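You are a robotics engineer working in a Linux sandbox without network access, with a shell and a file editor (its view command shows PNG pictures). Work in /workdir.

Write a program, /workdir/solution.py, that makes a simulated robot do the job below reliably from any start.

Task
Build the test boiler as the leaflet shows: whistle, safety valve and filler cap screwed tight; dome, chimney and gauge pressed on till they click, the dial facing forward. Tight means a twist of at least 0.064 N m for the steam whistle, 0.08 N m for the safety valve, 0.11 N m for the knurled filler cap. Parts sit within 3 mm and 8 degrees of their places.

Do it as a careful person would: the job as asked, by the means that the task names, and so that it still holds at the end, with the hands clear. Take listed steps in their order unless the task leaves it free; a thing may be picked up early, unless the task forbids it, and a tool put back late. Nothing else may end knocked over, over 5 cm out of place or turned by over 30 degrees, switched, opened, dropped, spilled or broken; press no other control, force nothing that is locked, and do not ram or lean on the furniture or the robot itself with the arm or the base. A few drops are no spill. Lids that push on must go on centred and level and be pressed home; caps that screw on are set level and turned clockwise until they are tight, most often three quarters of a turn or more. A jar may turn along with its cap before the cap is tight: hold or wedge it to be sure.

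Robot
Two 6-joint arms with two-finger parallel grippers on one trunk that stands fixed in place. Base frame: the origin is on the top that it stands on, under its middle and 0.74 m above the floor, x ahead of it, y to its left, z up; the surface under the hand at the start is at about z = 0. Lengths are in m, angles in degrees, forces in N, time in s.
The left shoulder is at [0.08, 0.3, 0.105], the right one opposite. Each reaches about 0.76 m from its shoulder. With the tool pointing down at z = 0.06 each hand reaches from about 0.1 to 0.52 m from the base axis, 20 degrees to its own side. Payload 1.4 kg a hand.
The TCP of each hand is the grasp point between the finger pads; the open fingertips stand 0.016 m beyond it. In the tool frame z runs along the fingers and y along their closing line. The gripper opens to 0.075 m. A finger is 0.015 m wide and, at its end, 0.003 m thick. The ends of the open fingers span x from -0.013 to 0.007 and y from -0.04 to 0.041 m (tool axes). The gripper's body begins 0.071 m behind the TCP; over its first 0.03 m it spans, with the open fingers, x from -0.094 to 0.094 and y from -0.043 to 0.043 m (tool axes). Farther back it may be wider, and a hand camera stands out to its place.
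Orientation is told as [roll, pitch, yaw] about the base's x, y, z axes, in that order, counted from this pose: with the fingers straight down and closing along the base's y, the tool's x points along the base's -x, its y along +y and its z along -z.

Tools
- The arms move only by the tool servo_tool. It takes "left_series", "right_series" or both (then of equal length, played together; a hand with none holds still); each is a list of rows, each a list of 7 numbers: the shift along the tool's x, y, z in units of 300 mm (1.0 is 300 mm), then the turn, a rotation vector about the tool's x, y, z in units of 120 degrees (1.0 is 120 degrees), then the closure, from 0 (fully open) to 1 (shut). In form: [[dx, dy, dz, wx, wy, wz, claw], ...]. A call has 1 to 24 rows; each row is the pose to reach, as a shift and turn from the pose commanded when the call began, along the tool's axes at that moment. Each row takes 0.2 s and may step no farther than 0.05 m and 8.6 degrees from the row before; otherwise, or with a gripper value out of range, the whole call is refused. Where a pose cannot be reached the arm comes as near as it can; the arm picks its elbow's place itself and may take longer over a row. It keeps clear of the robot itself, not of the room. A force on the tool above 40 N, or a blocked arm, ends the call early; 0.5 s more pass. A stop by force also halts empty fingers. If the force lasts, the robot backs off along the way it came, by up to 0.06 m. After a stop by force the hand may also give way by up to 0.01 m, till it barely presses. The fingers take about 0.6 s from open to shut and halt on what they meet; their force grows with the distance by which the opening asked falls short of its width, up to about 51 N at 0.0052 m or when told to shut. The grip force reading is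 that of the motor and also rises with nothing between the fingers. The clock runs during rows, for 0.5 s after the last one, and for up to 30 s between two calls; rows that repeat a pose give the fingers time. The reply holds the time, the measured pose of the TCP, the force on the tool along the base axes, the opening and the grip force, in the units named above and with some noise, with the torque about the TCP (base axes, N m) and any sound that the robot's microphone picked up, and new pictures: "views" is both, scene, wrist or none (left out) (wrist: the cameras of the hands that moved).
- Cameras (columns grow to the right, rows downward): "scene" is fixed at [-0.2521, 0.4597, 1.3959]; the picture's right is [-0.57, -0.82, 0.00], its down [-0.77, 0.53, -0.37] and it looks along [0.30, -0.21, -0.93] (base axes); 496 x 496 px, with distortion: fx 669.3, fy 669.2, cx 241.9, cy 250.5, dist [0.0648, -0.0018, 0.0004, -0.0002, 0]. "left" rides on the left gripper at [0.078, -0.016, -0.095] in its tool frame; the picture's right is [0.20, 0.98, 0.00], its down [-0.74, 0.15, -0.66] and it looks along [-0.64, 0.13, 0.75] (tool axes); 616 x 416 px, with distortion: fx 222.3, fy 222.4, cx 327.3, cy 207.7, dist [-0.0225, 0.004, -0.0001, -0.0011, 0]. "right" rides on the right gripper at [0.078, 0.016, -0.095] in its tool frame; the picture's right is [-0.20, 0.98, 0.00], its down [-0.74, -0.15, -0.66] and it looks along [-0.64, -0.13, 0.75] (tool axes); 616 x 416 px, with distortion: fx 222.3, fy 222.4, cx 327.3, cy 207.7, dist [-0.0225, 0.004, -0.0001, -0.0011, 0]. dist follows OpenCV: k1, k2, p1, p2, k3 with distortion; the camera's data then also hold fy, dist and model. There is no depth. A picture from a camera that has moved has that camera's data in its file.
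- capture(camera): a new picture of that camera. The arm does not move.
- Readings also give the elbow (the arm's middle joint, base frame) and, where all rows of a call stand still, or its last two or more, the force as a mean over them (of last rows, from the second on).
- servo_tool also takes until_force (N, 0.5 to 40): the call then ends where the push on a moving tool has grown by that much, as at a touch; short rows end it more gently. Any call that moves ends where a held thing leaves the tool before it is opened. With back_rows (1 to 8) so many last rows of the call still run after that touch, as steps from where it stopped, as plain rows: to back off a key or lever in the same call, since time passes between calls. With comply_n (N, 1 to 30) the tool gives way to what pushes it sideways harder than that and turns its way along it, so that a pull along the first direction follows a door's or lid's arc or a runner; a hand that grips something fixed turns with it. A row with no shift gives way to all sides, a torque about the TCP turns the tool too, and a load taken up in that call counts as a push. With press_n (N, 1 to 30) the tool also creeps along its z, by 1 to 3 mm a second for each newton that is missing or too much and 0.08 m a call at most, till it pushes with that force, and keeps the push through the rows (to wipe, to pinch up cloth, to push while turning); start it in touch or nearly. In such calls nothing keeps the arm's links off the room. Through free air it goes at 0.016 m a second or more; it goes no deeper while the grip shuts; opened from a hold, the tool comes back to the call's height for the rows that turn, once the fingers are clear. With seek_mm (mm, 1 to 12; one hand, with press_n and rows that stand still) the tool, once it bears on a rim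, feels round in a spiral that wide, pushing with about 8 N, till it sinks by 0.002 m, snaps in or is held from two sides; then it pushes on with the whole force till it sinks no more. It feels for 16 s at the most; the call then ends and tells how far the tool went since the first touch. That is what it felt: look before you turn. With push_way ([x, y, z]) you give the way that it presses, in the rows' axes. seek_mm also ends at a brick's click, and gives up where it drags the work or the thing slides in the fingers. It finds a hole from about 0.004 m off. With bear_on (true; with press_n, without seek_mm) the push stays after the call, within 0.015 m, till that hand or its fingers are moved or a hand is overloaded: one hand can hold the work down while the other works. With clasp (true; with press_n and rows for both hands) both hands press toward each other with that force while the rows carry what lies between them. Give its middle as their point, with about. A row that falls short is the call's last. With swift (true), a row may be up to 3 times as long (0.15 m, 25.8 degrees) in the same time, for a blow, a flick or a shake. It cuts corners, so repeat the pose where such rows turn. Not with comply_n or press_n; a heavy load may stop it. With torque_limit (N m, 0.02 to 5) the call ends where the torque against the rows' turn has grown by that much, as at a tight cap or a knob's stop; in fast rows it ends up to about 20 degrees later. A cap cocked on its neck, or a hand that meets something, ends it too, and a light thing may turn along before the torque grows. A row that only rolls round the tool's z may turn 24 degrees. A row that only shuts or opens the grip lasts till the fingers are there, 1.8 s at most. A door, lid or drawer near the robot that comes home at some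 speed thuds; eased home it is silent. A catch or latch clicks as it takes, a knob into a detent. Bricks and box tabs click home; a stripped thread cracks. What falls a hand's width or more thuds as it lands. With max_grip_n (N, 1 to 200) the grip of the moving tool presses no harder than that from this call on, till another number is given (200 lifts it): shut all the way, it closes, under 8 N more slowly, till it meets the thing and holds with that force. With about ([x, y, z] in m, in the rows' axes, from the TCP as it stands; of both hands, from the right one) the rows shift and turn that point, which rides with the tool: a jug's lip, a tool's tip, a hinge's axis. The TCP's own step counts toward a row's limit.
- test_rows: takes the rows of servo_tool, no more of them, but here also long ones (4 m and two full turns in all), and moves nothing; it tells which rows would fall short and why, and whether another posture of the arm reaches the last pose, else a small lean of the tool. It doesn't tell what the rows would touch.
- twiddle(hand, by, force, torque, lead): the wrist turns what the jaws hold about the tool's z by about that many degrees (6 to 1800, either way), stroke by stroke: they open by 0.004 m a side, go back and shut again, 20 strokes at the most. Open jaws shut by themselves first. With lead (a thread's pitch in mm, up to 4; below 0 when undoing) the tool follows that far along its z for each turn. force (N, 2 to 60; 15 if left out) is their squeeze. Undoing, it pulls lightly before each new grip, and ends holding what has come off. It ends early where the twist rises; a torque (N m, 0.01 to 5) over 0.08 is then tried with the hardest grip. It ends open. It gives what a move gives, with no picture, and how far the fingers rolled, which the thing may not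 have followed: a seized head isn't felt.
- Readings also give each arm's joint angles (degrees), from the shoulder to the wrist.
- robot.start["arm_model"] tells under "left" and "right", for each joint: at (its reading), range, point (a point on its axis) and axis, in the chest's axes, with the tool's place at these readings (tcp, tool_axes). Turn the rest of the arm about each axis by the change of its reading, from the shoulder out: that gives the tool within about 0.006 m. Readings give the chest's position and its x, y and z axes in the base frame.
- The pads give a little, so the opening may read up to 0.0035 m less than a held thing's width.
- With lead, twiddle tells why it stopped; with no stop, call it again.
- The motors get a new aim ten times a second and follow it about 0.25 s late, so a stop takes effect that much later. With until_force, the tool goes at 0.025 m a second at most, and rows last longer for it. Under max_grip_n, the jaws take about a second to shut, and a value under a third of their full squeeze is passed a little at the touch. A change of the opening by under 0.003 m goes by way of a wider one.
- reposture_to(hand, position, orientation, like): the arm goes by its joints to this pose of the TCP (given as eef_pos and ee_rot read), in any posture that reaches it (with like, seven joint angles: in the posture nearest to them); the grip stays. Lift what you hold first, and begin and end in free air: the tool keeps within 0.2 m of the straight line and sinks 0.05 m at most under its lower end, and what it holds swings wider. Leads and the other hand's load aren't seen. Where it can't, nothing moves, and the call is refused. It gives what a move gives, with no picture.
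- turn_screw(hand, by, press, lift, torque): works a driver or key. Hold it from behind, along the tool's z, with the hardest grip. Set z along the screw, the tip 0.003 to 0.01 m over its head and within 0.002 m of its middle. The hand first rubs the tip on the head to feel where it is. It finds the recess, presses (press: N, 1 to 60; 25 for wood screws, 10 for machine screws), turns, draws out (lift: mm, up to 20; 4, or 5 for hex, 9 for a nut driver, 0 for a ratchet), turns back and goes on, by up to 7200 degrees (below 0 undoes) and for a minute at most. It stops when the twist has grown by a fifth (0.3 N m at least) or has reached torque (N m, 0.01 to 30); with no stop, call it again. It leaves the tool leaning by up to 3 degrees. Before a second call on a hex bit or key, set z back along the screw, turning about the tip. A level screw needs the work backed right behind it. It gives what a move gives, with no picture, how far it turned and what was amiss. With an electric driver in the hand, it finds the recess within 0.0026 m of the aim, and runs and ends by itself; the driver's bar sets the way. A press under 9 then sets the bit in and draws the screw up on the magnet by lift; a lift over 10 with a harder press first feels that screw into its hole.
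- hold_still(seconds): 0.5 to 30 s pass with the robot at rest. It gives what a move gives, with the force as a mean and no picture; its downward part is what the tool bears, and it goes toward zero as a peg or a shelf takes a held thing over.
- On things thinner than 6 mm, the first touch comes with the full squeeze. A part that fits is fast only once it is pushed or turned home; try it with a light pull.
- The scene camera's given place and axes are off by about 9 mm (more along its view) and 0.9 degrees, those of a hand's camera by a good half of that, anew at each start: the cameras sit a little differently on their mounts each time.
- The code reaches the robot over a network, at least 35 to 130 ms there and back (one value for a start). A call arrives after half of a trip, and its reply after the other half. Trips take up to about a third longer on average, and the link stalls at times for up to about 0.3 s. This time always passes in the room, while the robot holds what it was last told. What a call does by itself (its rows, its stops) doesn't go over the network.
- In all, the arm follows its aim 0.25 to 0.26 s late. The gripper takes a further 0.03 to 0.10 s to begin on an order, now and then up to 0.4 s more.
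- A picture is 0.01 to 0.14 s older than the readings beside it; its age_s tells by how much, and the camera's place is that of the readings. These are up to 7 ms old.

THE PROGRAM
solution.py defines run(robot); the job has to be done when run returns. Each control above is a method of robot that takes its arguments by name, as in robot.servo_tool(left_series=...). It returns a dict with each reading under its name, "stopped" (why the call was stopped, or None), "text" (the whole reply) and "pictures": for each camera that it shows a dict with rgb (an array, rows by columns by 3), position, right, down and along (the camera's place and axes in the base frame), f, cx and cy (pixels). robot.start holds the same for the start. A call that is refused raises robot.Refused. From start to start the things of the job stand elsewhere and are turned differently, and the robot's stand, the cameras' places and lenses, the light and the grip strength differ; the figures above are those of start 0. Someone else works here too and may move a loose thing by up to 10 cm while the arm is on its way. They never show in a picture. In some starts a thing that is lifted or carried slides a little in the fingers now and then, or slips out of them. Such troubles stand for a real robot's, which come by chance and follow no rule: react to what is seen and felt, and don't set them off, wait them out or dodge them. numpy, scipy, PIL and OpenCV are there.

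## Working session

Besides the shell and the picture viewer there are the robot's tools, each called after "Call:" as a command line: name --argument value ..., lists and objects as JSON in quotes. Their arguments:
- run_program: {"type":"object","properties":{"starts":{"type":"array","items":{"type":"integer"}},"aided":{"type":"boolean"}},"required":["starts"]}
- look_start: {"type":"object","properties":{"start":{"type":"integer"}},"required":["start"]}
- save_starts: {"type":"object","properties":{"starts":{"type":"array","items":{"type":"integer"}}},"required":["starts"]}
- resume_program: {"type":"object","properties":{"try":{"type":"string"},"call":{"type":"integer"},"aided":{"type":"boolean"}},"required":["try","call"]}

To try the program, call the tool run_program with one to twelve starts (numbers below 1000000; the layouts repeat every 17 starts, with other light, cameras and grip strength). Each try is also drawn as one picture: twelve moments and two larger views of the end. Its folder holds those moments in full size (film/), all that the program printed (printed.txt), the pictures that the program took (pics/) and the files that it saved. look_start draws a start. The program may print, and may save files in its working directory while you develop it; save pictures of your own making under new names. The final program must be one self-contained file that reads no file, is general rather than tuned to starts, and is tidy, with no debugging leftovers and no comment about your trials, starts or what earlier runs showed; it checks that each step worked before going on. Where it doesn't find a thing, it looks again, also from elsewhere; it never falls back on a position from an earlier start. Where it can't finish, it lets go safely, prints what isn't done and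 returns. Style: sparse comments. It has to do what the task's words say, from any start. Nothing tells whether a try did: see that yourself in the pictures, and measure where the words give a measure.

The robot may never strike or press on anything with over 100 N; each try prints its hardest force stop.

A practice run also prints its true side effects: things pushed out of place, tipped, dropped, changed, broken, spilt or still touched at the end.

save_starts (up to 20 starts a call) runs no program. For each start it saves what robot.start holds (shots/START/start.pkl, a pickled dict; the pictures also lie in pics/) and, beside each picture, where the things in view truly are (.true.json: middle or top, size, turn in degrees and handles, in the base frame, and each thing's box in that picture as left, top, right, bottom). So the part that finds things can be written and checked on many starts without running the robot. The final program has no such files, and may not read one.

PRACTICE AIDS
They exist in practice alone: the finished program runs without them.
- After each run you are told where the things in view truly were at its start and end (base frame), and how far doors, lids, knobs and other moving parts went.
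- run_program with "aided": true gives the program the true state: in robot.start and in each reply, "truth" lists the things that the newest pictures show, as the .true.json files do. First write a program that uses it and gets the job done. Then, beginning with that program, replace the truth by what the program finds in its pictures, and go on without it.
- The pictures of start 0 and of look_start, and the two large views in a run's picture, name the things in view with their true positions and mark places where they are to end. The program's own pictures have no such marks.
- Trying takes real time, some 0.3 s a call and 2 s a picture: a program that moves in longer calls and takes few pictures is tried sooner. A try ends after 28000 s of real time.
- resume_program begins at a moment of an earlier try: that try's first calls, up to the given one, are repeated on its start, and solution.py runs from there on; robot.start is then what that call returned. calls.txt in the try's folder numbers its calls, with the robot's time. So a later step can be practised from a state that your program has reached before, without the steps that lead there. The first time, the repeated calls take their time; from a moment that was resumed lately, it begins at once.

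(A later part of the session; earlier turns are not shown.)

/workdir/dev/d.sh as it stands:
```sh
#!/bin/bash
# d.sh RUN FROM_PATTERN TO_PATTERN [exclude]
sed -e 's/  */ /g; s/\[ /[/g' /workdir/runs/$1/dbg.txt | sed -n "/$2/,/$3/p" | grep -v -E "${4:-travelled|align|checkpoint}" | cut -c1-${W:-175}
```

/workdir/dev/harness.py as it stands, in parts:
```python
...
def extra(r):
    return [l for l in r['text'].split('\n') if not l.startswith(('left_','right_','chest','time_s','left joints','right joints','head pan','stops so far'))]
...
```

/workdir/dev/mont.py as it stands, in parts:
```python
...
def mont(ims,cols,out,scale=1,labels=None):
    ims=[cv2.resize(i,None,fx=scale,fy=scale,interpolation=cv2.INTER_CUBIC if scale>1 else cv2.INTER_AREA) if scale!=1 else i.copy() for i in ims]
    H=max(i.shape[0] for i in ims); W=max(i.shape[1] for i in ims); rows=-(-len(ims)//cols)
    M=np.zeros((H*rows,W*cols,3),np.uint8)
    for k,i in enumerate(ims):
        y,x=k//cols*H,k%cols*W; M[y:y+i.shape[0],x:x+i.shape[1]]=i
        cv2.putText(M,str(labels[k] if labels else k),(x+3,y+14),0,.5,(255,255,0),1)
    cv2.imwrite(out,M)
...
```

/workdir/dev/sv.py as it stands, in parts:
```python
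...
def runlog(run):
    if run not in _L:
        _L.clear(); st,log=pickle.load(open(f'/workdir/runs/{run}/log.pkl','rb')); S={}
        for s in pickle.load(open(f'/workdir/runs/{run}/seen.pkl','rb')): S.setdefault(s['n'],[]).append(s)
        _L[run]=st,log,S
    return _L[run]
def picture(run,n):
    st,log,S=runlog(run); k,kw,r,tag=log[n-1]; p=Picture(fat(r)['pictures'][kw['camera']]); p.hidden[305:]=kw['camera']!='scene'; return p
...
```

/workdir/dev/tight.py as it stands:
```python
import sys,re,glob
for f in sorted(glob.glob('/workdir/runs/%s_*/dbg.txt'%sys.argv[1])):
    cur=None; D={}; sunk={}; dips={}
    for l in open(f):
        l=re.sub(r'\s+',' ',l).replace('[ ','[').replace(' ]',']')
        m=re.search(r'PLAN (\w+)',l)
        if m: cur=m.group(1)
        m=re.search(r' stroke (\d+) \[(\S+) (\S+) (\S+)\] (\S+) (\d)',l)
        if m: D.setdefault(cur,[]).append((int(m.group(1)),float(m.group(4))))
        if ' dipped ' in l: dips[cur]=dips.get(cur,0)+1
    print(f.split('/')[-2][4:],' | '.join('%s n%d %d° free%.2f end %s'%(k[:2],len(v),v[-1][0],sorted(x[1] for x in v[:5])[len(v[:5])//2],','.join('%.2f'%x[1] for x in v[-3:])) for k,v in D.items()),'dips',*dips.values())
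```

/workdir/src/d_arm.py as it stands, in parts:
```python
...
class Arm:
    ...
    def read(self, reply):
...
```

Call:
run_program --starts '[95,96,97,100,107,109]' --aided true

```text
start 95: the program ran to its end; ended at 1448 s after 670 calls; force stops 0; side effects: none; picture: runs/033_start95/film.png
truly, at the start (base frame, m): ceramic burner middle [0.133, 0.045, 0.012], turned -90.0 degrees; copper boiler barrel middle [0.207, 0.095, 0.042], turned -90.0 degrees; steam whistle middle [0.145, -0.462, 0.024], turned -96.0 degrees; safety valve middle [0.139, -0.527, 0.02], turned -96.0 degrees; knurled filler cap middle [0.132, -0.593, 0.014], turned -96.0 degrees; brass steam dome middle [0.221, -0.469, 0.018], turned -96.0 degrees; black chimney middle [0.214, -0.535, 0.04], turned -96.0 degrees; pressure gauge middle [0.208, -0.601, 0.027], turned -96.0 degrees; blue sock middle [0.4, 0.269, 0.003], its own corners (two of the hem, then the upper outer ends) [[0.219, 0.313, 0.006], [0.394, 0.185, 0.002], [0.594, 0.284, 0.003], [0.557, 0.35, 0.006]], the middle of its top edge [0.372, 0.281, 0.002], 100% lying open; blue sock middle [0.4, 0.386, 0.003], its own corners (two of the hem, then the upper outer ends) [[0.219, 0.43, 0.006], [0.394, 0.302, 0.002], [0.594, 0.401, 0.003], [0.557, 0.467, 0.006]], the middle of its top edge [0.372, 0.398, 0.002], 100% lying open; shallow white tray middle [0.176, -0.531, 0.007], turned -96.0 degrees; yellow duster middle [0.562, 0.124, 0.019], its own corners [[0.654, 0.187, 0.015], [0.647, 0.08, 0.003], [0.454, 0.065, 0.005], [0.603, 0.225, 0.015]], 30% lying open; shallow cream tray middle [0.175, 0.095, 0.007], turned -90.0 degrees; boiler firebox middle [0.185, -0.205, 0.03], turned -90.0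 degrees
truly, at the end (base frame, m): ceramic burner middle [0.186, -0.196, 0.02], turned -90.0 degrees; copper boiler barrel middle [0.185, -0.195, 0.074], turned -90.0 degrees; pressure gauge middle [0.155, -0.323, 0.075], turned -90.0 degrees; boiler leaflet middle [0.441, -0.243, 0.133], turned -104.0 degrees; blue sock middle [0.4, 0.269, 0.003], its own corners (two of the hem, then the upper outer ends) [[0.219, 0.313, 0.006], [0.394, 0.185, 0.002], [0.594, 0.284, 0.003], [0.557, 0.35, 0.006]], the middle of its top edge [0.372, 0.281, 0.002], 100% lying open; blue sock middle [0.4, 0.386, 0.003], its own corners (two of the hem, then the upper outer ends) [[0.219, 0.43, 0.006], [0.394, 0.302, 0.002], [0.594, 0.401, 0.003], [0.557, 0.467, 0.006]], the middle of its top edge [0.372, 0.398, 0.002], 100% lying open; boiler firebox middle [0.185, -0.205, 0.03], turned -90.0 degrees; shallow cream tray middle [0.175, 0.095, 0.007], turned -90.0 degrees; shallow white tray middle [0.176, -0.531, 0.007], turned -96.0 degrees
the boiler is built

start 96: the program ran to its end; ended at 1601 s after 748 calls; force stops 0; side effects: none; picture: runs/033_start96/film.png
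truly, at the start (base frame, m): ceramic burner middle [0.133, 0.045, 0.012], turned -90.0 degrees; copper boiler barrel middle [0.207, 0.095, 0.042], turned -90.0 degrees; steam whistle middle [0.17, -0.434, 0.024], turned -115.0 degrees; safety valve middle [0.142, -0.493, 0.02], turned -115.0 degrees; knurled filler cap middle [0.114, -0.553, 0.014], turned -115.0 degrees; brass steam dome middle [0.239, -0.466, 0.018], turned -115.0 degrees; black chimney middle [0.211, -0.526, 0.04], turned -115.0 degrees; pressure gauge middle [0.183, -0.586, 0.027], turned -115.0 degrees; blue sock middle [0.4, 0.269, 0.003], its own corners (two of the hem, then the upper outer ends) [[0.219, 0.313, 0.006], [0.394, 0.185, 0.002], [0.594, 0.284, 0.003], [0.557, 0.35, 0.006]], the middle of its top edge [0.372, 0.281, 0.002], 100% lying open; blue sock middle [0.4, 0.386, 0.003], its own corners (two of the hem, then the upper outer ends) [[0.219, 0.43, 0.006], [0.394, 0.302, 0.002], [0.594, 0.401, 0.003], [0.557, 0.467, 0.006]], the middle of its top edge [0.372, 0.398, 0.002], 100% lying open; shallow white tray middle [0.177, -0.51, 0.007], turned -115.0 degrees; yellow duster middle [0.562, 0.124, 0.019], its own corners [[0.654, 0.187, 0.015], [0.647, 0.08, 0.003], [0.454, 0.065, 0.005], [0.603, 0.225, 0.015]], 30% lying open; shallow cream tray middle [0.175, 0.095, 0.007], turned -90.0 degrees; boiler firebox middle [0.185, -0.205, 0.03], turned -90.0 degrees
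truly, at the end (base frame, m): ceramic burner middle [0.185, -0.195, 0.02], turned -90.0 degrees; copper boiler barrel middle [0.185, -0.194, 0.074], turned -90.0 degrees; steam whistle middle [0.185, -0.15, 0.123], turned 0.0 degrees; safety valve middle [0.185, -0.238, 0.119], turned 43.0 degrees; knurled filler cap middle [0.185, -0.28, 0.113], turned -34.0 degrees; brass steam dome middle [0.185, -0.194, 0.117], turned -124.0 degrees; black chimney middle [0.185, -0.108, 0.139], turned -1.0 degrees; pressure gauge middle [0.155, -0.323, 0.075], turned -90.0 degrees; boiler leaflet middle [0.46, -0.241, 0.133], turned -95.0 degrees; blue sock middle [0.4, 0.269, 0.003], its own corners (two of the hem, then the upper outer ends) [[0.219, 0.313, 0.006], [0.394, 0.185, 0.002], [0.594, 0.284, 0.003], [0.557, 0.35, 0.006]], the middle of its top edge [0.372, 0.281, 0.002], 100% lying open; blue sock middle [0.4, 0.386, 0.003], its own corners (two of the hem, then the upper outer ends) [[0.219, 0.43, 0.006], [0.394, 0.302, 0.002], [0.594, 0.401, 0.003], [0.557, 0.467, 0.006]], the middle of its top edge [0.372, 0.398, 0.002], 100% lying open; boiler firebox middle [0.185, -0.205, 0.03], turned -90.0 degrees; shallow cream tray middle [0.175, 0.095, 0.007], turned -90.0 degrees; shallow white tray middle [0.177, -0.51, 0.007], turned -115.0 degrees
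the right arm cannot reach its goal
the boiler is built

start 97: the program ran to its end; ended at 1331 s after 622 calls; force stops 0; side effects: none; picture: runs/033_start97/film.png
truly, at the start (base frame, m): ceramic burner middle [0.133, 0.045, 0.012], turned -90.0 degrees; copper boiler barrel middle [0.207, 0.095, 0.042], turned -90.0 degrees; steam whistle middle [0.153, -0.448, 0.024], turned -102.0 degrees; safety valve middle [0.139, -0.513, 0.02], turned -102.0 degrees; knurled filler cap middle [0.125, -0.577, 0.014], turned -102.0 degrees; brass steam dome middle [0.227, -0.464, 0.018], turned -102.0 degrees; black chimney middle [0.213, -0.528, 0.04], turned -102.0 degrees; pressure gauge middle [0.2, -0.593, 0.027], turned -102.0 degrees; blue sock middle [0.4, 0.269, 0.003], its own corners (two of the hem, then the upper outer ends) [[0.219, 0.313, 0.006], [0.394, 0.185, 0.002], [0.594, 0.284, 0.003], [0.557, 0.35, 0.006]], the middle of its top edge [0.372, 0.281, 0.002], 100% lying open; blue sock middle [0.4, 0.386, 0.003], its own corners (two of the hem, then the upper outer ends) [[0.219, 0.43, 0.006], [0.394, 0.302, 0.002], [0.594, 0.401, 0.003], [0.557, 0.467, 0.006]], the middle of its top edge [0.372, 0.398, 0.002], 100% lying open; shallow white tray middle [0.176, -0.52, 0.007], turned -102.0 degrees; yellow duster middle [0.562, 0.124, 0.019], its own corners [[0.654, 0.187, 0.015], [0.647, 0.08, 0.003], [0.454, 0.065, 0.005], [0.603, 0.225, 0.015]], 30% lying open; shallow cream tray middle [0.175, 0.095, 0.007], turned -90.0 degrees; boiler firebox middle [0.185, -0.205, 0.03], turned -90.0 degrees
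truly, at the end (base frame, m): ceramic burner middle [0.185, -0.195, 0.02], turned -90.0 degrees; copper boiler barrel middle [0.185, -0.195, 0.074], turned -90.0 degrees; steam whistle middle [0.185, -0.151, 0.123], turned 32.0 degrees; safety valve middle [0.185, -0.239, 0.119], turned -16.0 degrees; knurled filler cap middle [0.185, -0.281, 0.113], turned -2.0 degrees; brass steam dome middle [0.185, -0.195, 0.117], turned -113.0 degrees; black chimney middle [0.186, -0.109, 0.139], turned 110.0 degrees; pressure gauge middle [0.155, -0.323, 0.075], turned -90.0 degrees; boiler leaflet middle [0.429, -0.244, 0.133], turned -90.0 degrees; blue sock middle [0.4, 0.269, 0.003], its own corners (two of the hem, then the upper outer ends) [[0.219, 0.313, 0.006], [0.394, 0.185, 0.002], [0.594, 0.284, 0.003], [0.557, 0.35, 0.006]], the middle of its top edge [0.372, 0.281, 0.002], 100% lying open; boiler firebox middle [0.185, -0.205, 0.03], turned -90.0 degrees; blue sock middle [0.4, 0.386, 0.003], its own corners (two of the hem, then the upper outer ends) [[0.219, 0.43, 0.006], [0.394, 0.302, 0.002], [0.594, 0.401, 0.003], [0.557, 0.467, 0.006]], the middle of its top edge [0.372, 0.398, 0.002], 100% lying open; shallow cream tray middle [0.175, 0.095, 0.007], turned -90.0 degrees; shallow white tray middle [0.176, -0.52, 0.007], turned -102.0 degrees
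the boiler is built

start 100: the program ran to its end; ended at 1354 s after 620 calls; force stops 0; side effects: none; picture: runs/033_start100/film.png
truly, at the start (base frame, m): ceramic burner middle [0.133, 0.045, 0.012], turned -90.0 degrees; copper boiler barrel middle [0.207, 0.095, 0.042], turned -90.0 degrees; steam whistle middle [0.153, -0.448, 0.024], turned -102.0 degrees; safety valve middle [0.14, -0.513, 0.02], turned -102.0 degrees; knurled filler cap middle [0.126, -0.578, 0.014], turned -102.0 degrees; brass steam dome middle [0.228, -0.464, 0.018], turned -102.0 degrees; black chimney middle [0.214, -0.528, 0.04], turned -102.0 degrees; pressure gauge middle [0.201, -0.593, 0.027], turned -102.0 degrees; blue sock middle [0.4, 0.269, 0.003], its own corners (two of the hem, then the upper outer ends) [[0.219, 0.313, 0.006], [0.394, 0.185, 0.002], [0.594, 0.284, 0.003], [0.557, 0.35, 0.006]], the middle of its top edge [0.372, 0.281, 0.002], 100% lying open; blue sock middle [0.4, 0.386, 0.003], its own corners (two of the hem, then the upper outer ends) [[0.219, 0.43, 0.006], [0.394, 0.302, 0.002], [0.594, 0.401, 0.003], [0.557, 0.467, 0.006]], the middle of its top edge [0.372, 0.398, 0.002], 100% lying open; shallow white tray middle [0.177, -0.521, 0.007], turned -102.0 degrees; yellow duster middle [0.562, 0.124, 0.019], its own corners [[0.654, 0.187, 0.015], [0.647, 0.08, 0.003], [0.454, 0.065, 0.005], [0.603, 0.225, 0.015]], 30% lying open; shallow cream tray middle [0.175, 0.095, 0.007], turned -90.0 degrees; boiler firebox middle [0.185, -0.205, 0.03], turned -90.0 degrees
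truly, at the end (base frame, m): ceramic burner middle [0.186, -0.196, 0.02], turned -90.0 degrees; copper boiler barrel middle [0.185, -0.195, 0.074], turned -90.0 degrees; safety valve middle [0.185, -0.239, 0.119], turned -24.0 degrees; knurled filler cap middle [0.185, -0.281, 0.113], turned -38.0 degrees; brass steam dome middle [0.185, -0.195, 0.117], turned -112.0 degrees; pressure gauge middle [0.155, -0.323, 0.075], turned -90.0 degrees; boiler leaflet middle [0.43, -0.214, 0.133], turned -95.0 degrees; boiler firebox middle [0.185, -0.205, 0.03], turned -90.0 degrees; blue sock middle [0.4, 0.269, 0.003], its own corners (two of the hem, then the upper outer ends) [[0.219, 0.313, 0.006], [0.394, 0.185, 0.002], [0.594, 0.284, 0.003], [0.557, 0.35, 0.006]], the middle of its top edge [0.372, 0.281, 0.002], 100% lying open; blue sock middle [0.4, 0.386, 0.003], its own corners (two of the hem, then the upper outer ends) [[0.219, 0.43, 0.006], [0.394, 0.302, 0.002], [0.594, 0.401, 0.003], [0.557, 0.467, 0.006]], the middle of its top edge [0.372, 0.398, 0.002], 100% lying open; shallow cream tray middle [0.175, 0.095, 0.007], turned -90.0 degrees; shallow white tray middle [0.177, -0.521, 0.007], turned -102.0 degrees
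the boiler is built

start 107: the program ran to its end; ended at 1288 s after 611 calls; force stops 0; side effects: none; picture: runs/033_start107/film.png
truly, at the start (base frame, m): ceramic burner middle [0.135, 0.043, 0.012], turned -92.0 degrees; copper boiler barrel middle [0.211, 0.09, 0.042], turned -92.0 degrees; steam whistle middle [0.167, -0.429, 0.024], turned -112.0 degrees; safety valve middle [0.142, -0.49, 0.02], turned -112.0 degrees; knurled filler cap middle [0.118, -0.551, 0.014], turned -112.0 degrees; brass steam dome middle [0.238, -0.457, 0.018], turned -112.0 degrees; black chimney middle [0.213, -0.518, 0.04], turned -112.0 degrees; pressure gauge middle [0.188, -0.58, 0.027], turned -112.0 degrees; blue sock middle [0.4, 0.269, 0.003], its own corners (two of the hem, then the upper outer ends) [[0.219, 0.313, 0.006], [0.394, 0.185, 0.002], [0.594, 0.284, 0.003], [0.557, 0.35, 0.006]], the middle of its top edge [0.372, 0.281, 0.002], 100% lying open; blue sock middle [0.4, 0.386, 0.003], its own corners (two of the hem, then the upper outer ends) [[0.219, 0.43, 0.006], [0.394, 0.302, 0.002], [0.594, 0.401, 0.003], [0.557, 0.467, 0.006]], the middle of its top edge [0.372, 0.398, 0.002], 100% lying open; shallow white tray middle [0.178, -0.504, 0.007], turned -112.0 degrees; yellow duster middle [0.562, 0.124, 0.019], its own corners [[0.654, 0.187, 0.015], [0.647, 0.08, 0.003], [0.454, 0.065, 0.005], [0.603, 0.225, 0.015]], 30% lying open; shallow cream tray middle [0.179, 0.092, 0.007], turned -92.0 degrees; boiler firebox middle [0.185, -0.205, 0.03], turned -90.0 degrees
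truly, at the end (base frame, m): ceramic burner middle [0.185, -0.195, 0.02], turned -90.0 degrees; copper boiler barrel middle [0.185, -0.195, 0.074], turned -90.0 degrees; safety valve middle [0.185, -0.239, 0.119], turned -33.0 degrees; knurled filler cap middle [0.185, -0.281, 0.113], turned -111.0 degrees; brass steam dome middle [0.185, -0.195, 0.117], turned -49.0 degrees; pressure gauge middle [0.155, -0.323, 0.075], turned -90.0 degrees; boiler leaflet middle [0.442, -0.242, 0.133], turned -92.0 degrees; boiler firebox middle [0.185, -0.205, 0.03], turned -90.0 degrees; blue sock middle [0.4, 0.269, 0.003], its own corners (two of the hem, then the upper outer ends) [[0.219, 0.313, 0.006], [0.394, 0.185, 0.002], [0.594, 0.284, 0.003], [0.557, 0.35, 0.006]], the middle of its top edge [0.372, 0.281, 0.002], 100% lying open; blue sock middle [0.4, 0.386, 0.003], its own corners (two of the hem, then the upper outer ends) [[0.219, 0.43, 0.006], [0.394, 0.302, 0.002], [0.594, 0.401, 0.003], [0.557, 0.467, 0.006]], the middle of its top edge [0.372, 0.398, 0.002], 100% lying open; shallow white tray middle [0.178, -0.504, 0.007], turned -112.0 degrees; shallow cream tray middle [0.179, 0.092, 0.007], turned -92.0 degrees
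the boiler is built

start 109: the program ran to its end; ended at 169 s after 87 calls; force stops 0; side effects: none; picture: runs/033_start109/film.png
truly, at the start (base frame, m): ceramic burner middle [0.12, 0.044, 0.012], turned -94.0 degrees; copper boiler barrel middle [0.197, 0.089, 0.042], turned -94.0 degrees; steam whistle middle [0.137, -0.439, 0.024], turned -90.0 degrees; safety valve middle [0.137, -0.505, 0.02], turned -90.0 degrees; knurled filler cap middle [0.137, -0.571, 0.014], turned -90.0 degrees; brass steam dome middle [0.213, -0.439, 0.018], turned -90.0 degrees; black chimney middle [0.213, -0.505, 0.04], turned -90.0 degrees; pressure gauge middle [0.213, -0.571, 0.027], turned -90.0 degrees; blue sock middle [0.4, 0.269, 0.003], its own corners (two of the hem, then the upper outer ends) [[0.219, 0.313, 0.006], [0.394, 0.185, 0.002], [0.594, 0.284, 0.003], [0.557, 0.35, 0.006]], the middle of its top edge [0.372, 0.281, 0.002], 100% lying open; blue sock middle [0.4, 0.386, 0.003], its own corners (two of the hem, then the upper outer ends) [[0.219, 0.43, 0.006], [0.394, 0.302, 0.002], [0.594, 0.401, 0.003], [0.557, 0.467, 0.006]], the middle of its top edge [0.372, 0.398, 0.002], 100% lying open; shallow white tray middle [0.175, -0.505, 0.007], turned -90.0 degrees; yellow duster middle [0.562, 0.124, 0.019], its own corners [[0.654, 0.187, 0.015], [0.647, 0.08, 0.003], [0.454, 0.065, 0.005], [0.603, 0.225, 0.015]], 30% lying open; shallow cream tray middle [0.166, 0.091, 0.007], turned -94.0 degrees; boiler firebox middle [0.185, -0.205, 0.03], turned -90.0 degrees
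truly, at the end (base frame, m): ceramic burner middle [0.154, 0.027, 0.02], turned -96.0 degrees; copper boiler barrel middle [0.197, 0.089, 0.042], turned -94.0 degrees; brass steam dome middle [0.213, -0.439, 0.018], turned -90.0 degrees; black chimney middle [0.213, -0.505, 0.04], turned -90.0 degrees; boiler leaflet middle [0.412, -0.232, 0.133], turned -88.0 degrees; blue sock middle [0.4, 0.269, 0.003], its own corners (two of the hem, then the upper outer ends) [[0.219, 0.313, 0.006], [0.394, 0.185, 0.002], [0.594, 0.284, 0.003], [0.557, 0.35, 0.006]], the middle of its top edge [0.372, 0.281, 0.002], 100% lying open; boiler firebox middle [0.185, -0.205, 0.03], turned -90.0 degrees; blue sock middle [0.4, 0.386, 0.003], its own corners (two of the hem, then the upper outer ends) [[0.219, 0.43, 0.006], [0.394, 0.302, 0.002], [0.594, 0.401, 0.003], [0.557, 0.467, 0.006]], the middle of its top edge [0.372, 0.398, 0.002], 100% lying open; shallow white tray middle [0.175, -0.505, 0.007], turned -90.0 degrees; shallow cream tray middle [0.166, 0.091, 0.007], turned -94.0 degrees
the burner has slipped out of the fingers
giving up: the burner is not to be found
Traceback (most recent call last):
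  File "solution.py", line 2035, in build
    if self.step.carry_out():
       ~~~~~~~~~~~~~~~~~~~^^
  File "solution.py", line 1832, in carry_out
    self.lay()
    ~~~~~~~~^^
  File "solution.py", line 1660, in lay
    self.bring()
    ~~~~~~~~~~^^
  File "solution.py", line 1544, in bring
    self.approach(lambda: self.target(self.part.depth + 6 * MM), self.look)
    ~~~~~~~~~~~~~^^^^^^^^^^^^^^^^^^^^^^^^^^^^^^^^^^^^^^^^^^^^^^^^^^^^^^^^^^
  File "solution.py", line 1452, in approach
    self.job.travel(arm, q)
    ~~~~~~~~~~~~~~~^^^^^^^^
  File "solution.py", line 1878, in travel
    arm.follow(Space(arm, arm.gap, arm.load).route(q, straight))
    ~~~~~~~~~~^^^^^^^^^^^^^^^^^^^^^^^^^^^^^^^^^^^^^^^^^^^^^^^^^^
  File "solution.py", line 1083, in follow
    self.drive(path, free=free)
    ~~~~~~~~~~^^^^^^^^^^^^^^^^^
  File "solution.py", line 1050, in drive
    self.send(aims + aims[-1:] * rest)
    ~~~~~~~~~^^^^^^^^^^^^^^^^^^^^^^^^^
  File "solution.py", line 1021, in send
    raise Slipped(f'the {self.load.name} has slipped out of the fingers')
solmod.Slipped: the burner has slipped out of the fingers

During handling of the above exception, another exception occurred:

Traceback (most recent call last):
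  File "solution.py", line 2075, in run
    job.build()
    ~~~~~~~~~^^
  File "solution.py", line 2042, in build
    self.recover()
    ~~~~~~~~~~~~^^
  File "solution.py", line 2003, in recover
    self.locate(thing)
    ~~~~~~~~~~~^^^^^^^
  File "solution.py", line 1960, in locate
    raise Hopeless(f'the {thing.name} is not to be found')
solmod.Hopeless: the burner is not to be found
not done: burner, barrel, whistle, valve, cap, dome, chimney, gauge
```

```bash
cd /workdir; export OMP_NUM_THREADS=1; W=170 dev/d.sh 033_start109 PLAN.burner GIVING 'checkpoint|lead' | head -24; cat > /tmp/a.py <<'EOF'
exec(open('/workdir/dev/sv.py').read())
st,log,S=runlog('033_start109')
last=None
for n,(k,kw,r,tag) in enumerate(log,1):
    t=[t for t in r.get('truth') or [] if 'burner' in t['name']]
    if n>36 and n<60: print(n,k[:7],r.get('time_s'),r.get('left_eef_pos'),r.get('left_finger_gap'),[l for l in extra(r) if 'heard' in l or 'stopped' in l],[(x['centre'],x['yaw'],x['tilt'],x['foot_top_z']) for x in t])
print(t and t[0])
ns=[n for n,l in enumerate(log,1) if l[0]=='capture' and n>44][:6]
mont([picture('033_start109',n).rgb[:310,:,::-1] for n in ns],2,'/workdir/v/a.png',1,ns)
EOF
python3 /tmp/a.py
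```

```text
n30 t31 r g75.2 F[-1 -4 -3] PLAN burner [0. 0. 25. 0. 180. 0.] 180 
n34 t69 r g47.6 F[0 -1 1] travelled [0.1 0.2 -1.1 0.5 -0.8 0. ]
n35 t69 r g47.6 F[0 -1 1] sight [0.32 n667 s1.9 g0.02] [-3.86 2.69 37.91 -0.98 -0.99 0.08] err[-6.2 -0.1 0.8] tilt0
n37 t78 r g47.6 F[1 1 0] sight [0.33 n720 s2.1 g0.02] [0.88 0.82 16.04 -0.48 -0.21 0.16] err[-6.4 -0.7 0.7] tilt0
n39 t80 r g47.6 F[0 0 2] sight [0.36 n745 s1.3 g0.01] [0.14 -0.47 0.31 -0.21 -0.09 0.26] err[-6.5 -1. 0.7] tilt0
n41 t83 r g29.4 F[-1 -1 6] held [0.37 n705 s0.9] [0.17 -0.11 0.01 -0.11 -0.48 0.01] err[-7.1 -0.9 0.7] tilt0 swell 0.000
n43 t86 r g29.4 F[-1 0 -2] lifted [0.35 n705 s0.9 g0.00] [0.17 -0.11 0.01 -0.11 -0.48 0.01] err[-4.5 -1.6 3.2] tilt1
n45 t88 r g0.1 F[-1 -2 -2] STOP ['stopped in row 8 (right hand): the held thing left the tool; the commanded pose is now the measured one']
n45 t88 r g0.1 F[-1 -2 -2] TROUBLE the burner has slipped out of the fingers
n50 t97 r g47.3 F[0 0 1] travelled [-0.1 0.2 -0.1 -0. -0.3 -0. ]
n53 t102 r g47.3 F[0 3 2] travelled [0.1 -0.2 0.4 -0.4 -0.1 0.5]
n56 t107 r g47.3 F[0 0 1] travelled [0.1 -0.3 -0.3 0.1 0. -0. ]
n59 t112 r g47.3 F[0 -4 -4] travelled [-0.2 0.6 -0.2 -0.2 0. 0.2]
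n63 t119 r g47.3 F[2 4 1] travelled [0.2 -0. -0.2 -0.1 -0.1 0.1]
n67 t128 r g47.3 F[0 1 -2] travelled [0.3 0.3 0.4 -0. 0.2 0.1]
n70 t133 l g75.0 F[0 0 1] travelled [1.5 0.7 -1.6 0.9 0.8 -0.1]
n73 t138 l g75.0 F[-1 -4 1] travelled [1.7 -0.8 0.6 -0.2 -0.3 0.8]
n76 t145 l g75.0 F[1 0 -2] travelled [0.8 -0.2 -0.2 0.7 -0.5 1.4]
n79 t152 l g75.0 F[0 3 -3] travelled [0.9 -0.4 -0.3 -0.3 0.3 0.5]
n82 t158 l g75.0 F[1 -3 1] travelled [0. -0.7 0.9 -0.1 -0.1 -0.1]
 GIVING UP the burner is not to be found
37 capture None None None [] [([0.12, 0.044, 0.012], -94.0, 0, [0.004, 0.02])]
38 servo_t 80.2 [0.2988, 0.301, 0.3679] 0.075 [] [([0.12, 0.044, 0.012], -94.0, 0, [0.004, 0.02])]
39 capture None None None [] [([0.12, 0.044, 0.012], -94.0, 0, [0.004, 0.02])]
40 servo_t 82.6 [0.2987, 0.301, 0.368] 0.075 [] [([0.12, 0.044, 0.012], -94.0, 0, [0.004, 0.02])]
41 capture None None None [] [([0.12, 0.044, 0.012], -94.0, 0, [0.004, 0.02])]
42 servo_t 85.5 [0.2986, 0.3011, 0.368] 0.075 [] [([0.12, 0.045, 0.042], -94.0, 1, [0.034, 0.051])]
43 capture None None None [] [([0.12, 0.045, 0.042], -94.0, 1, [0.034, 0.051])]
44 test_ro None None None [] [([0.12, 0.045, 0.043], -94.0, 1, [0.034, 0.051])]
45 servo_t 88.4 [0.2987, 0.301, 0.368] 0.075 ['stopped in row 8 (right hand): the held thing left the tool; the commanded pose is now the measured one'] [([0.154, 0.027, 0.02], -96.0, 117, [0.003, 0.037])]
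46 servo_t 90.0 [0.2987, 0.3012, 0.368] 0.075 [] [([0.154, 0.027, 0.02], -96.0, 117, [0.003, 0.037])]
47 servo_t 95.2 [0.2987, 0.3012, 0.3681] 0.075 [] [([0.154, 0.027, 0.02], -96.0, 117, [0.003, 0.037])]
48 capture None None None [] [([0.154, 0.027, 0.02], -96.0, 117, [0.003, 0.037])]
49 test_ro None None None [] [([0.154, 0.027, 0.02], -96.0, 117, [0.003, 0.037])]
50 servo_t 97.4 [0.2987, 0.3012, 0.3681] 0.075 [] [([0.154, 0.027, 0.02], -96.0, 117, [0.003, 0.037])]
51 capture None None None [] [([0.154, 0.027, 0.02], -96.0, 117, [0.003, 0.037])]
52 test_ro None None None [] [([0.154, 0.027, 0.02], -96.0, 117, [0.003, 0.037])]
53 servo_t 101.5 [0.2987, 0.3012, 0.3681] 0.075 [] [([0.154, 0.027, 0.02], -96.0, 117, [0.003, 0.037])]
54 capture None None None [] [([0.154, 0.027, 0.02], -96.0, 117, [0.003, 0.037])]
55 test_ro None None None [] [([0.154, 0.027, 0.02], -96.0, 117, [0.003, 0.037])]
56 servo_t 106.8 [0.2987, 0.3012, 0.3681] 0.075 [] [([0.154, 0.027, 0.02], -96.0, 117, [0.003, 0.037])]
57 capture None None None [] [([0.154, 0.027, 0.02], -96.0, 117, [0.003, 0.037])]
58 test_ro None None None [] [([0.154, 0.027, 0.02], -96.0, 117, [0.003, 0.037])]
59 servo_t 112.4 [0.2987, 0.3012, 0.3681] 0.075 [] [([0.154, 0.027, 0.02], -96.0, 117, [0.003, 0.037])]
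{'name': 'ceramic burner', 'centre': [0.154, 0.027, 0.02], 'size': [0.054, 0.03, 0.016], 'yaw': -96.0, 'tilt': 117, 'foot_top_z': [0.003, 0.037]}
```

View /workdir/v/a.png

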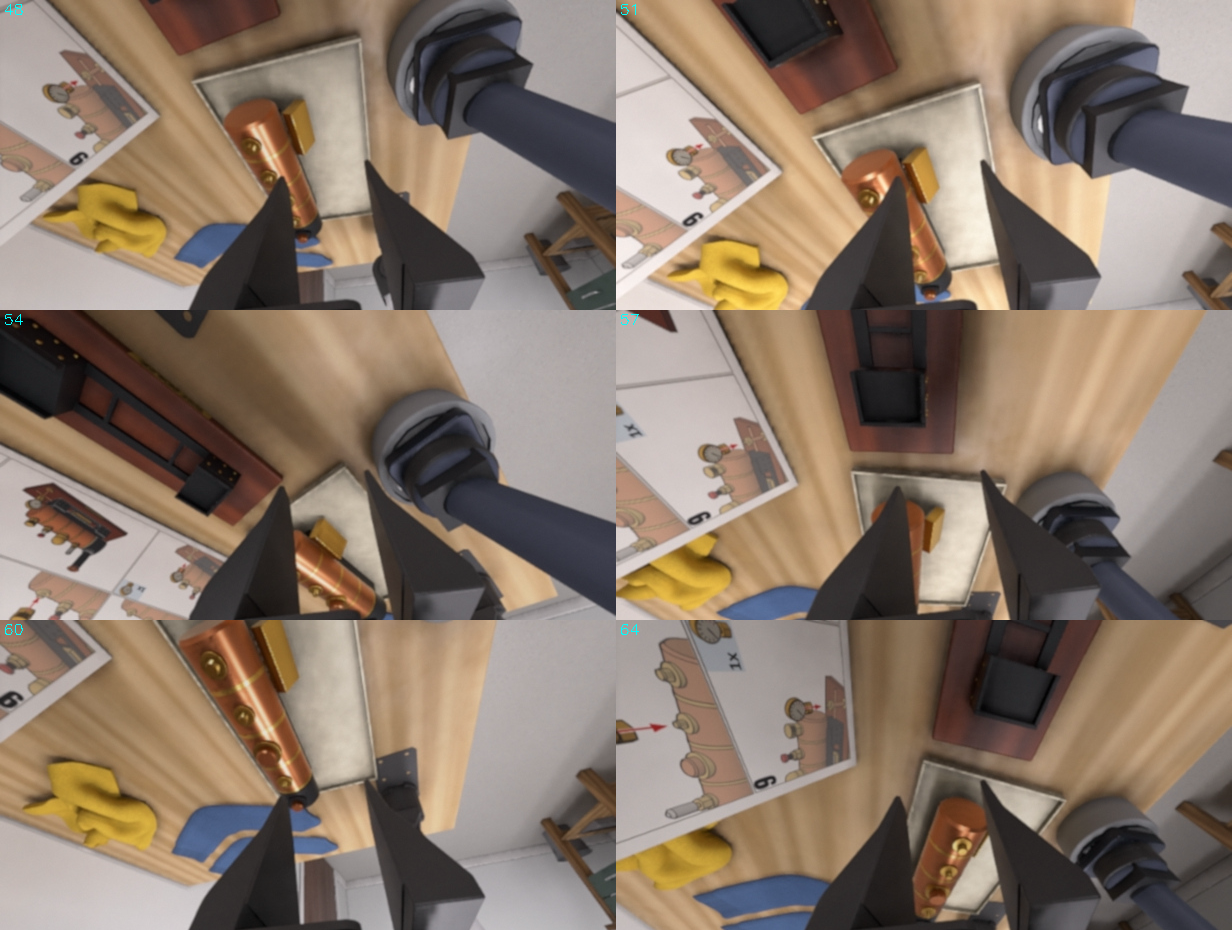

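```bash
cd /workdir; ls runs | sed 's/_.*//' | sort | uniq -c | tail -12 | tr '\n' ' '; echo; grep -H -E "slipped|moved:|shifted|not where" runs/0{2,3}*/printed.txt | sed 's/runs.//; s/.printed.txt//' | sort | uniq -c | grep -v firebox; echo; grep -c JOLT runs/03[123]_*/dbg.txt | sed 's/runs.//; s/.dbg.txt//' | tr '\n' ' '; echo; python3 dev/tight.py 033; W=150 dev/d.sh 033_start96 PLAN.gauge TRUE.gauge 'travelled|checkpoint|lead|align|true' | grep -E 'PLAN|TROUBLE|dipped|press|sounded'
```

```text
      1 021       1 022       1 023       2 024       6 025       8 026       2 027       2 029       8 030      12 031      10 032       6 033 
      1 030_start52:trouble the barrel is not where it was
      1 030_start55:trouble the burner is not where it was
      1 032_start87:moved: cap
      1 032_start87:the barrel has slipped out of the fingers
      1 032_start87:the burner has slipped out of the fingers
      1 032_start92:the barrel has slipped out of the fingers
      1 033_start109:    raise Slipped(f'the {self.load.name} has slipped out of the fingers')
      1 033_start109:solmod.Slipped: the burner has slipped out of the fingers
      1 033_start109:the burner has slipped out of the fingers

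031_start62:0 031_start63:0 031_start64:0 031_start65:0 031_start66:0 031_start67:0 031_start68:0 031_start69:0 031_start70:0 031_start71:0 031_start73:0 031_start75:0 032_start76:5 032_start77:1 032_start78:5 032_start79:4 032_start80:4 032_start82:4 032_start85:3 032_start87:0 032_start90:2 032_start92:5 033_start100:4 033_start107:0 033_start109:0 033_start95:0 033_start96:3 033_start97:1 
start100 wh n11 1530° free0.06 end 0.05,0.23,0.22 | va n12 1530° free0.05 end 0.06,0.43,0.34 | ca n26 1515° free0.07 end 0.08,0.41,0.47 dips 1 2 2 2 1 1 1
start107 wh n11 1530° free0.06 end 0.07,0.29,0.30 | va n11 1530° free0.08 end 0.08,0.26,0.28 | ca n31 1515° free0.06 end 0.05,0.29,0.35 dips 1 2 2 2 1 1 1
start109  dips
start95 wh n11 1530° free0.04 end 0.07,0.25,0.27 | va n13 1485° free0.05 end 0.03,0.18,0.31 | ca n30 1495° free0.07 end 0.06,0.22,0.39 dips 1 2 2 2 1 1 1
start96 wh n11 1530° free0.07 end 0.11,0.25,0.33 | va n15 1530° free0.02 end 0.07,0.32,0.29 | ca n41 1620° free0.08 end 0.20,0.28,0.28 dips 2 2 2 2 1 3 2
start97 wh n11 1530° free0.04 end 0.07,0.35,0.40 | va n14 1530° free0.06 end 0.12,0.45,0.50 | ca n30 1495° free0.05 end 0.07,0.21,0.41 dips 1 2 2 2 1 1 1
n654 t1399 r g29.0 F[-1 -3 -3] PLAN gauge [5.42 -1.91 38.48 111.07 -116.4 -40.43] 0 
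n687 t1473 r g30.5 F[0 -2 8] dipped [0. 0.] [-0.18 0.28 6.45 -1.92 2.2 -0.23] [0.159, -0.3199, 0.1025] []
n689 t1476 r g30.5 F[2 -2 18] press [4.03 -2.12 4.38 -2.52 1.45 0.34] [0.11 -0.08 -0.03] []
n690 t1478 r g30.5 F[2 -1 18] press [4.13 -2.5 4.44 -2.61 1.45 0.34] [0.13 -0.04 -0.05] []
n691 t1479 r g30.5 F[0 0 2] sounded [0.48 -1.34 7.22 -2.22 2.32 -0.34] err[-1.6 -0.4 -0.4] tilt3
n691 t1479 r g30.5 F[0 0 2] TROUBLE the right arm cannot reach its goal
n706 t1515 r g48.7 F[-1 2 -1] PLAN gauge [3.4 -0. 39.56 117.56 -117.56 -18.62] 0 
n734 t1574 r g30.5 F[0 -1 0] dipped [0. 0.] [-1.74 -0.66 2.93 -2.85 1.9 0.26] [0.1562, -0.3208, 0.0995] []
n736 t1576 r g30.5 F[0 1 14] press [1.91 -0. -2.02 -3.07 1.35 0.56] [-0.07 -0.18 0.06] ['snap']
n737 t1578 r g30.5 F[0 2 17] press [2.36 -0.21 -2.23 -3.07 1.34 0.55] [-0.15 -0.17 0.06] ['snap']
```

```bash
cd /workdir; for s in 95 97 100 107; do echo == $s; W=135 dev/d.sh 033_start$s PLAN.gauge TRUE.gauge 'travelled|checkpoint|lead|align' | grep -E 'PLAN|TROUBLE|dipped|press|sounded' | sed 's/^n[0-9]* t[0-9]* //' | head -12; done; grep -h JOLT runs/03[23]_*/dbg.txt | sed -e 's/  */ /g; s/\[ /[/g' | cut -c1-170 | head -20
```

```text
== 95
r g29.1 F[-1 0 -2] PLAN gauge [0. 0. 40.1 0. 180. 0. ] 0 relay
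r g30.1 F[0 0 -2] PLAN gauge [4.47 -0. 39.15 114.04 -114.04 -24.24] 0 
r g30.7 F[-1 0 0] dipped [0. 0.] [-1.33 -0.06 1.99 -2.7 2.29 0.06] [0.1561, -0.3258, 0.0934] []
r g30.7 F[0 2 15] press [2.81 0.67 -3.45 -2.56 1.58 0.27] [-0.11 -0.16 -0.02] ['snap']
r g30.7 F[-1 2 17] press [2.91 0.47 -3.56 -2.56 1.58 0.26] [-0.11 -0.18 -0.06] ['snap']
== 97
r g29.0 F[0 -2 -2] PLAN gauge [4.41 -1.91 39. 115.46 -119.84 -35.3 ] 0 
r g30.3 F[0 1 0] dipped [0. 0.] [-1.52 -0.18 2.76 -2.49 2.53 0.08] [0.1555, -0.3253, 0.0935] []
r g30.3 F[0 0 15] press [1.6 -0.06 -1.88 -2.71 2.03 0.41] [-0.05 -0.16 -0.07] ['snap']
r g30.6 F[2 1 20] press [2.12 -0.24 -2.08 -2.71 2.03 0.21] [-0.06 -0.13 -0.03] ['snap']
== 100
r g29.0 F[0 -2 -2] PLAN gauge [4.41 -1.91 39. 115.46 -119.84 -35.3 ] 0 
r g30.7 F[0 0 0] dipped [0. 0.] [-1.26 -0.02 0.83 -3.09 3.05 0.14] [0.1529, -0.332, 0.091] []
r g30.7 F[0 -1 17] press [1.67 1.3 -2.53 -2.85 2.42 0.47] [0.02 -0.1 -0.02] ['snap']
r g30.7 F[0 0 20] press [1.67 1.31 -2.72 -2.84 2.43 0.47] [-0.05 -0.13 -0.04] ['snap']
== 107
r g29.0 F[0 0 -3] PLAN gauge [4.47 -0. 39.15 114.04 -114.04 -24.24] 0 
r g30.5 F[0 0 2] dipped [0. 0.] [-0.65 0.02 -0.09 -3.05 2.56 -0.11] [0.1497, -0.3329, 0.0888] []
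r g30.5 F[1 0 16] press [2.28 0.88 -2.92 -3.09 1.97 0.31] [0.04 -0.07 -0.05] ['snap']
r g30.5 F[0 0 17] press [1.98 0.84 -3.32 -3.1 1.96 0.41] [-0.01 -0.08 -0.07] ['snap']
n119 t249 l g30.1 F[1 0 2] sight [0.59 n191 s1.2 g0.11 JOLT] [0.22 -1.16 13.11 -1.23 -0.48 -9.48] err[2.8 3.3 0.3] tilt0
n123 t252 l g30.1 F[1 -2 0] sight [0.70 n203 s0.5 g0.11 JOLT] [-0.87 1.69 -0.15 0.12 -0.07 1. ] err[1.6 12. 0.4] tilt0
n517 t1122 l g39.8 F[2 -2 2] sight [0.67 n517 s1.1 g0.53 JOLT] [-2.23 0.63 -4.54 0.18 -0.89 0.31] err[5.6 11.7 1.2] tilt0
n521 t1134 l g39.8 F[1 0 -1] sight [0.66 n514 s0.8 g0.11 JOLT] [-0.93 -0.73 -0.56 0.34 -0.3 1.91] err[4.5 10.9 1.4] tilt0
n551 t1192 l g29.0 F[-1 -1 -2] barrel [0.57 n253 s0.5 g0.10 JOLT] [-0.88 -1.7 0.33 -1.37 0.65 -0.06]
n335 t738 l g39.0 F[0 3 -1] sight [0.58 n124 s0.8 g0.10 JOLT] [0.81 7.35 29.11 -2.59 0.39 6.11] err[2.8 4.5 0.2] tilt0
n346 t713 r g39.4 F[0 0 1] sight [0.65 n120 s0.3 g0.16 JOLT] [3.34 -1.39 19.11 0.17 0.81 -1.01] err[7.3 2.3 0.1] tilt0
n348 t715 r g39.4 F[-1 0 2] sight [0.62 n130 s0.2 g0.11 JOLT] [0.94 0.38 1.57 0.3 0.31 0.61] err[8.7 2.7 0.2] tilt0
n758 t1600 r g11.1 F[0 -3 -2] look [0.43 n313 s0.4] [0.10 n335 s1.2 BAD] [0.67 n156 s0.6 g0.25 JOLT] off [-0.51 -1.1 56.39 -2.87 -2.57 -0.33] err[-5.7 3.6 1.4] tilt3 hand
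n1030 t2158 r g11.1 F[0 0 -2] look [0.39 n273 s2.1] [0.08 n324 s2.3 BAD] [0.57 n155 s1.1 g0.25 JOLT] off [1.44 -3.09 5.68 -0.54 -0.07 -0.09] err[-4.1 3.9 0.3] tilt1 hand 
n1096 t2272 r g10.9 F[-1 -3 -2] look [0.41 n337 s0.2] [0.07 n343 s2.8 BAD] [0.74 n140 s0.9 g0.25 JOLT] off [0.03 -4.39 62.24 -3.42 -0.75 -0.87] err[-4.7 4. 0.8] tilt3 han
n80 t175 r g74.2 F[0 -1 0] sight [0.27 n1164 s1.2 g0.29 JOLT] [-1.09 -1.67 -0.79 -0.04 -0.48 0.09] err[8.2 -0.3 1. ] tilt0
n137 t321 r g55.5 F[2 3 -1] look [0.64 n123 s1.7] [0.24 n1257 s0.8 g0.09 JOLT] off [-1.21 0.19 0.69 1.61 0.73 0.01] err[-0.9 1.2 -0.3] tilt1 hand [0.23 0.29 1.01 2.19 0.0
n411 t937 r g20.1 F[1 -2 0] look [0.39 n504 s2.0] [0.27 n789 s0.9] [0.51 n105 s0.8 g0.11 JOLT] off [2.63 20.12 34.27 -0.59 3.12 -0.3 ] err[0.6 -0.3 -1.5] tilt4 hand [-2.1
n628 t1418 r g21.3 F[2 2 1] look [0.46 n310 s0.5] [0.39 n709 s1.8] [0.45 n449 s1.8 g0.34 JOLT] off [-0.13 -1.05 35.28 -0.61 0.83 0.12] err[-1.3 -0.2 0.2] tilt1 hand [0.84
n84 t162 r g74.5 F[0 -1 0] sight [0.41 n1269 s0.3 g0.14 JOLT] [-0.5 -1.5 -0.92 -0.01 -0.13 0.18] err[-3.2 3.5 0.9] tilt0
n111 t219 r g29.6 F[0 -1 1] sight [0.64 n176 s1.0 g0.09 JOLT] [-3.29 4.39 37.36 -0.93 -0.42 8.8 ] err[7.2 4.2 0.3] tilt0
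n358 t763 r g39.5 F[0 -1 1] sight [0.51 n139 s0.3 g0.12 JOLT] [0.06 0.02 -0.64 0.18 -0.27 1.6 ] err[14.4 3.8 0.3] tilt0
n698 t1470 r g48.6 F[0 0 0] sight [0.63 n347 s0.5 g0.18 JOLT] [-1.34 0.67 0.36 0.05 -0.04 -0.33] err[14.9 6.4 -0.1] tilt0
n68 t141 l g29.5 F[-3 1 -2] look [0.62 n1291 s1.4] [0.59 n627 s1.1 g0.18 JOLT] off [-2.17 0.43 9.89 -9.78 1.73 0.08] err[-0.2 -1.1 -1.2] tilt10 hand [-0.67 0.19 0.26 0.29
```

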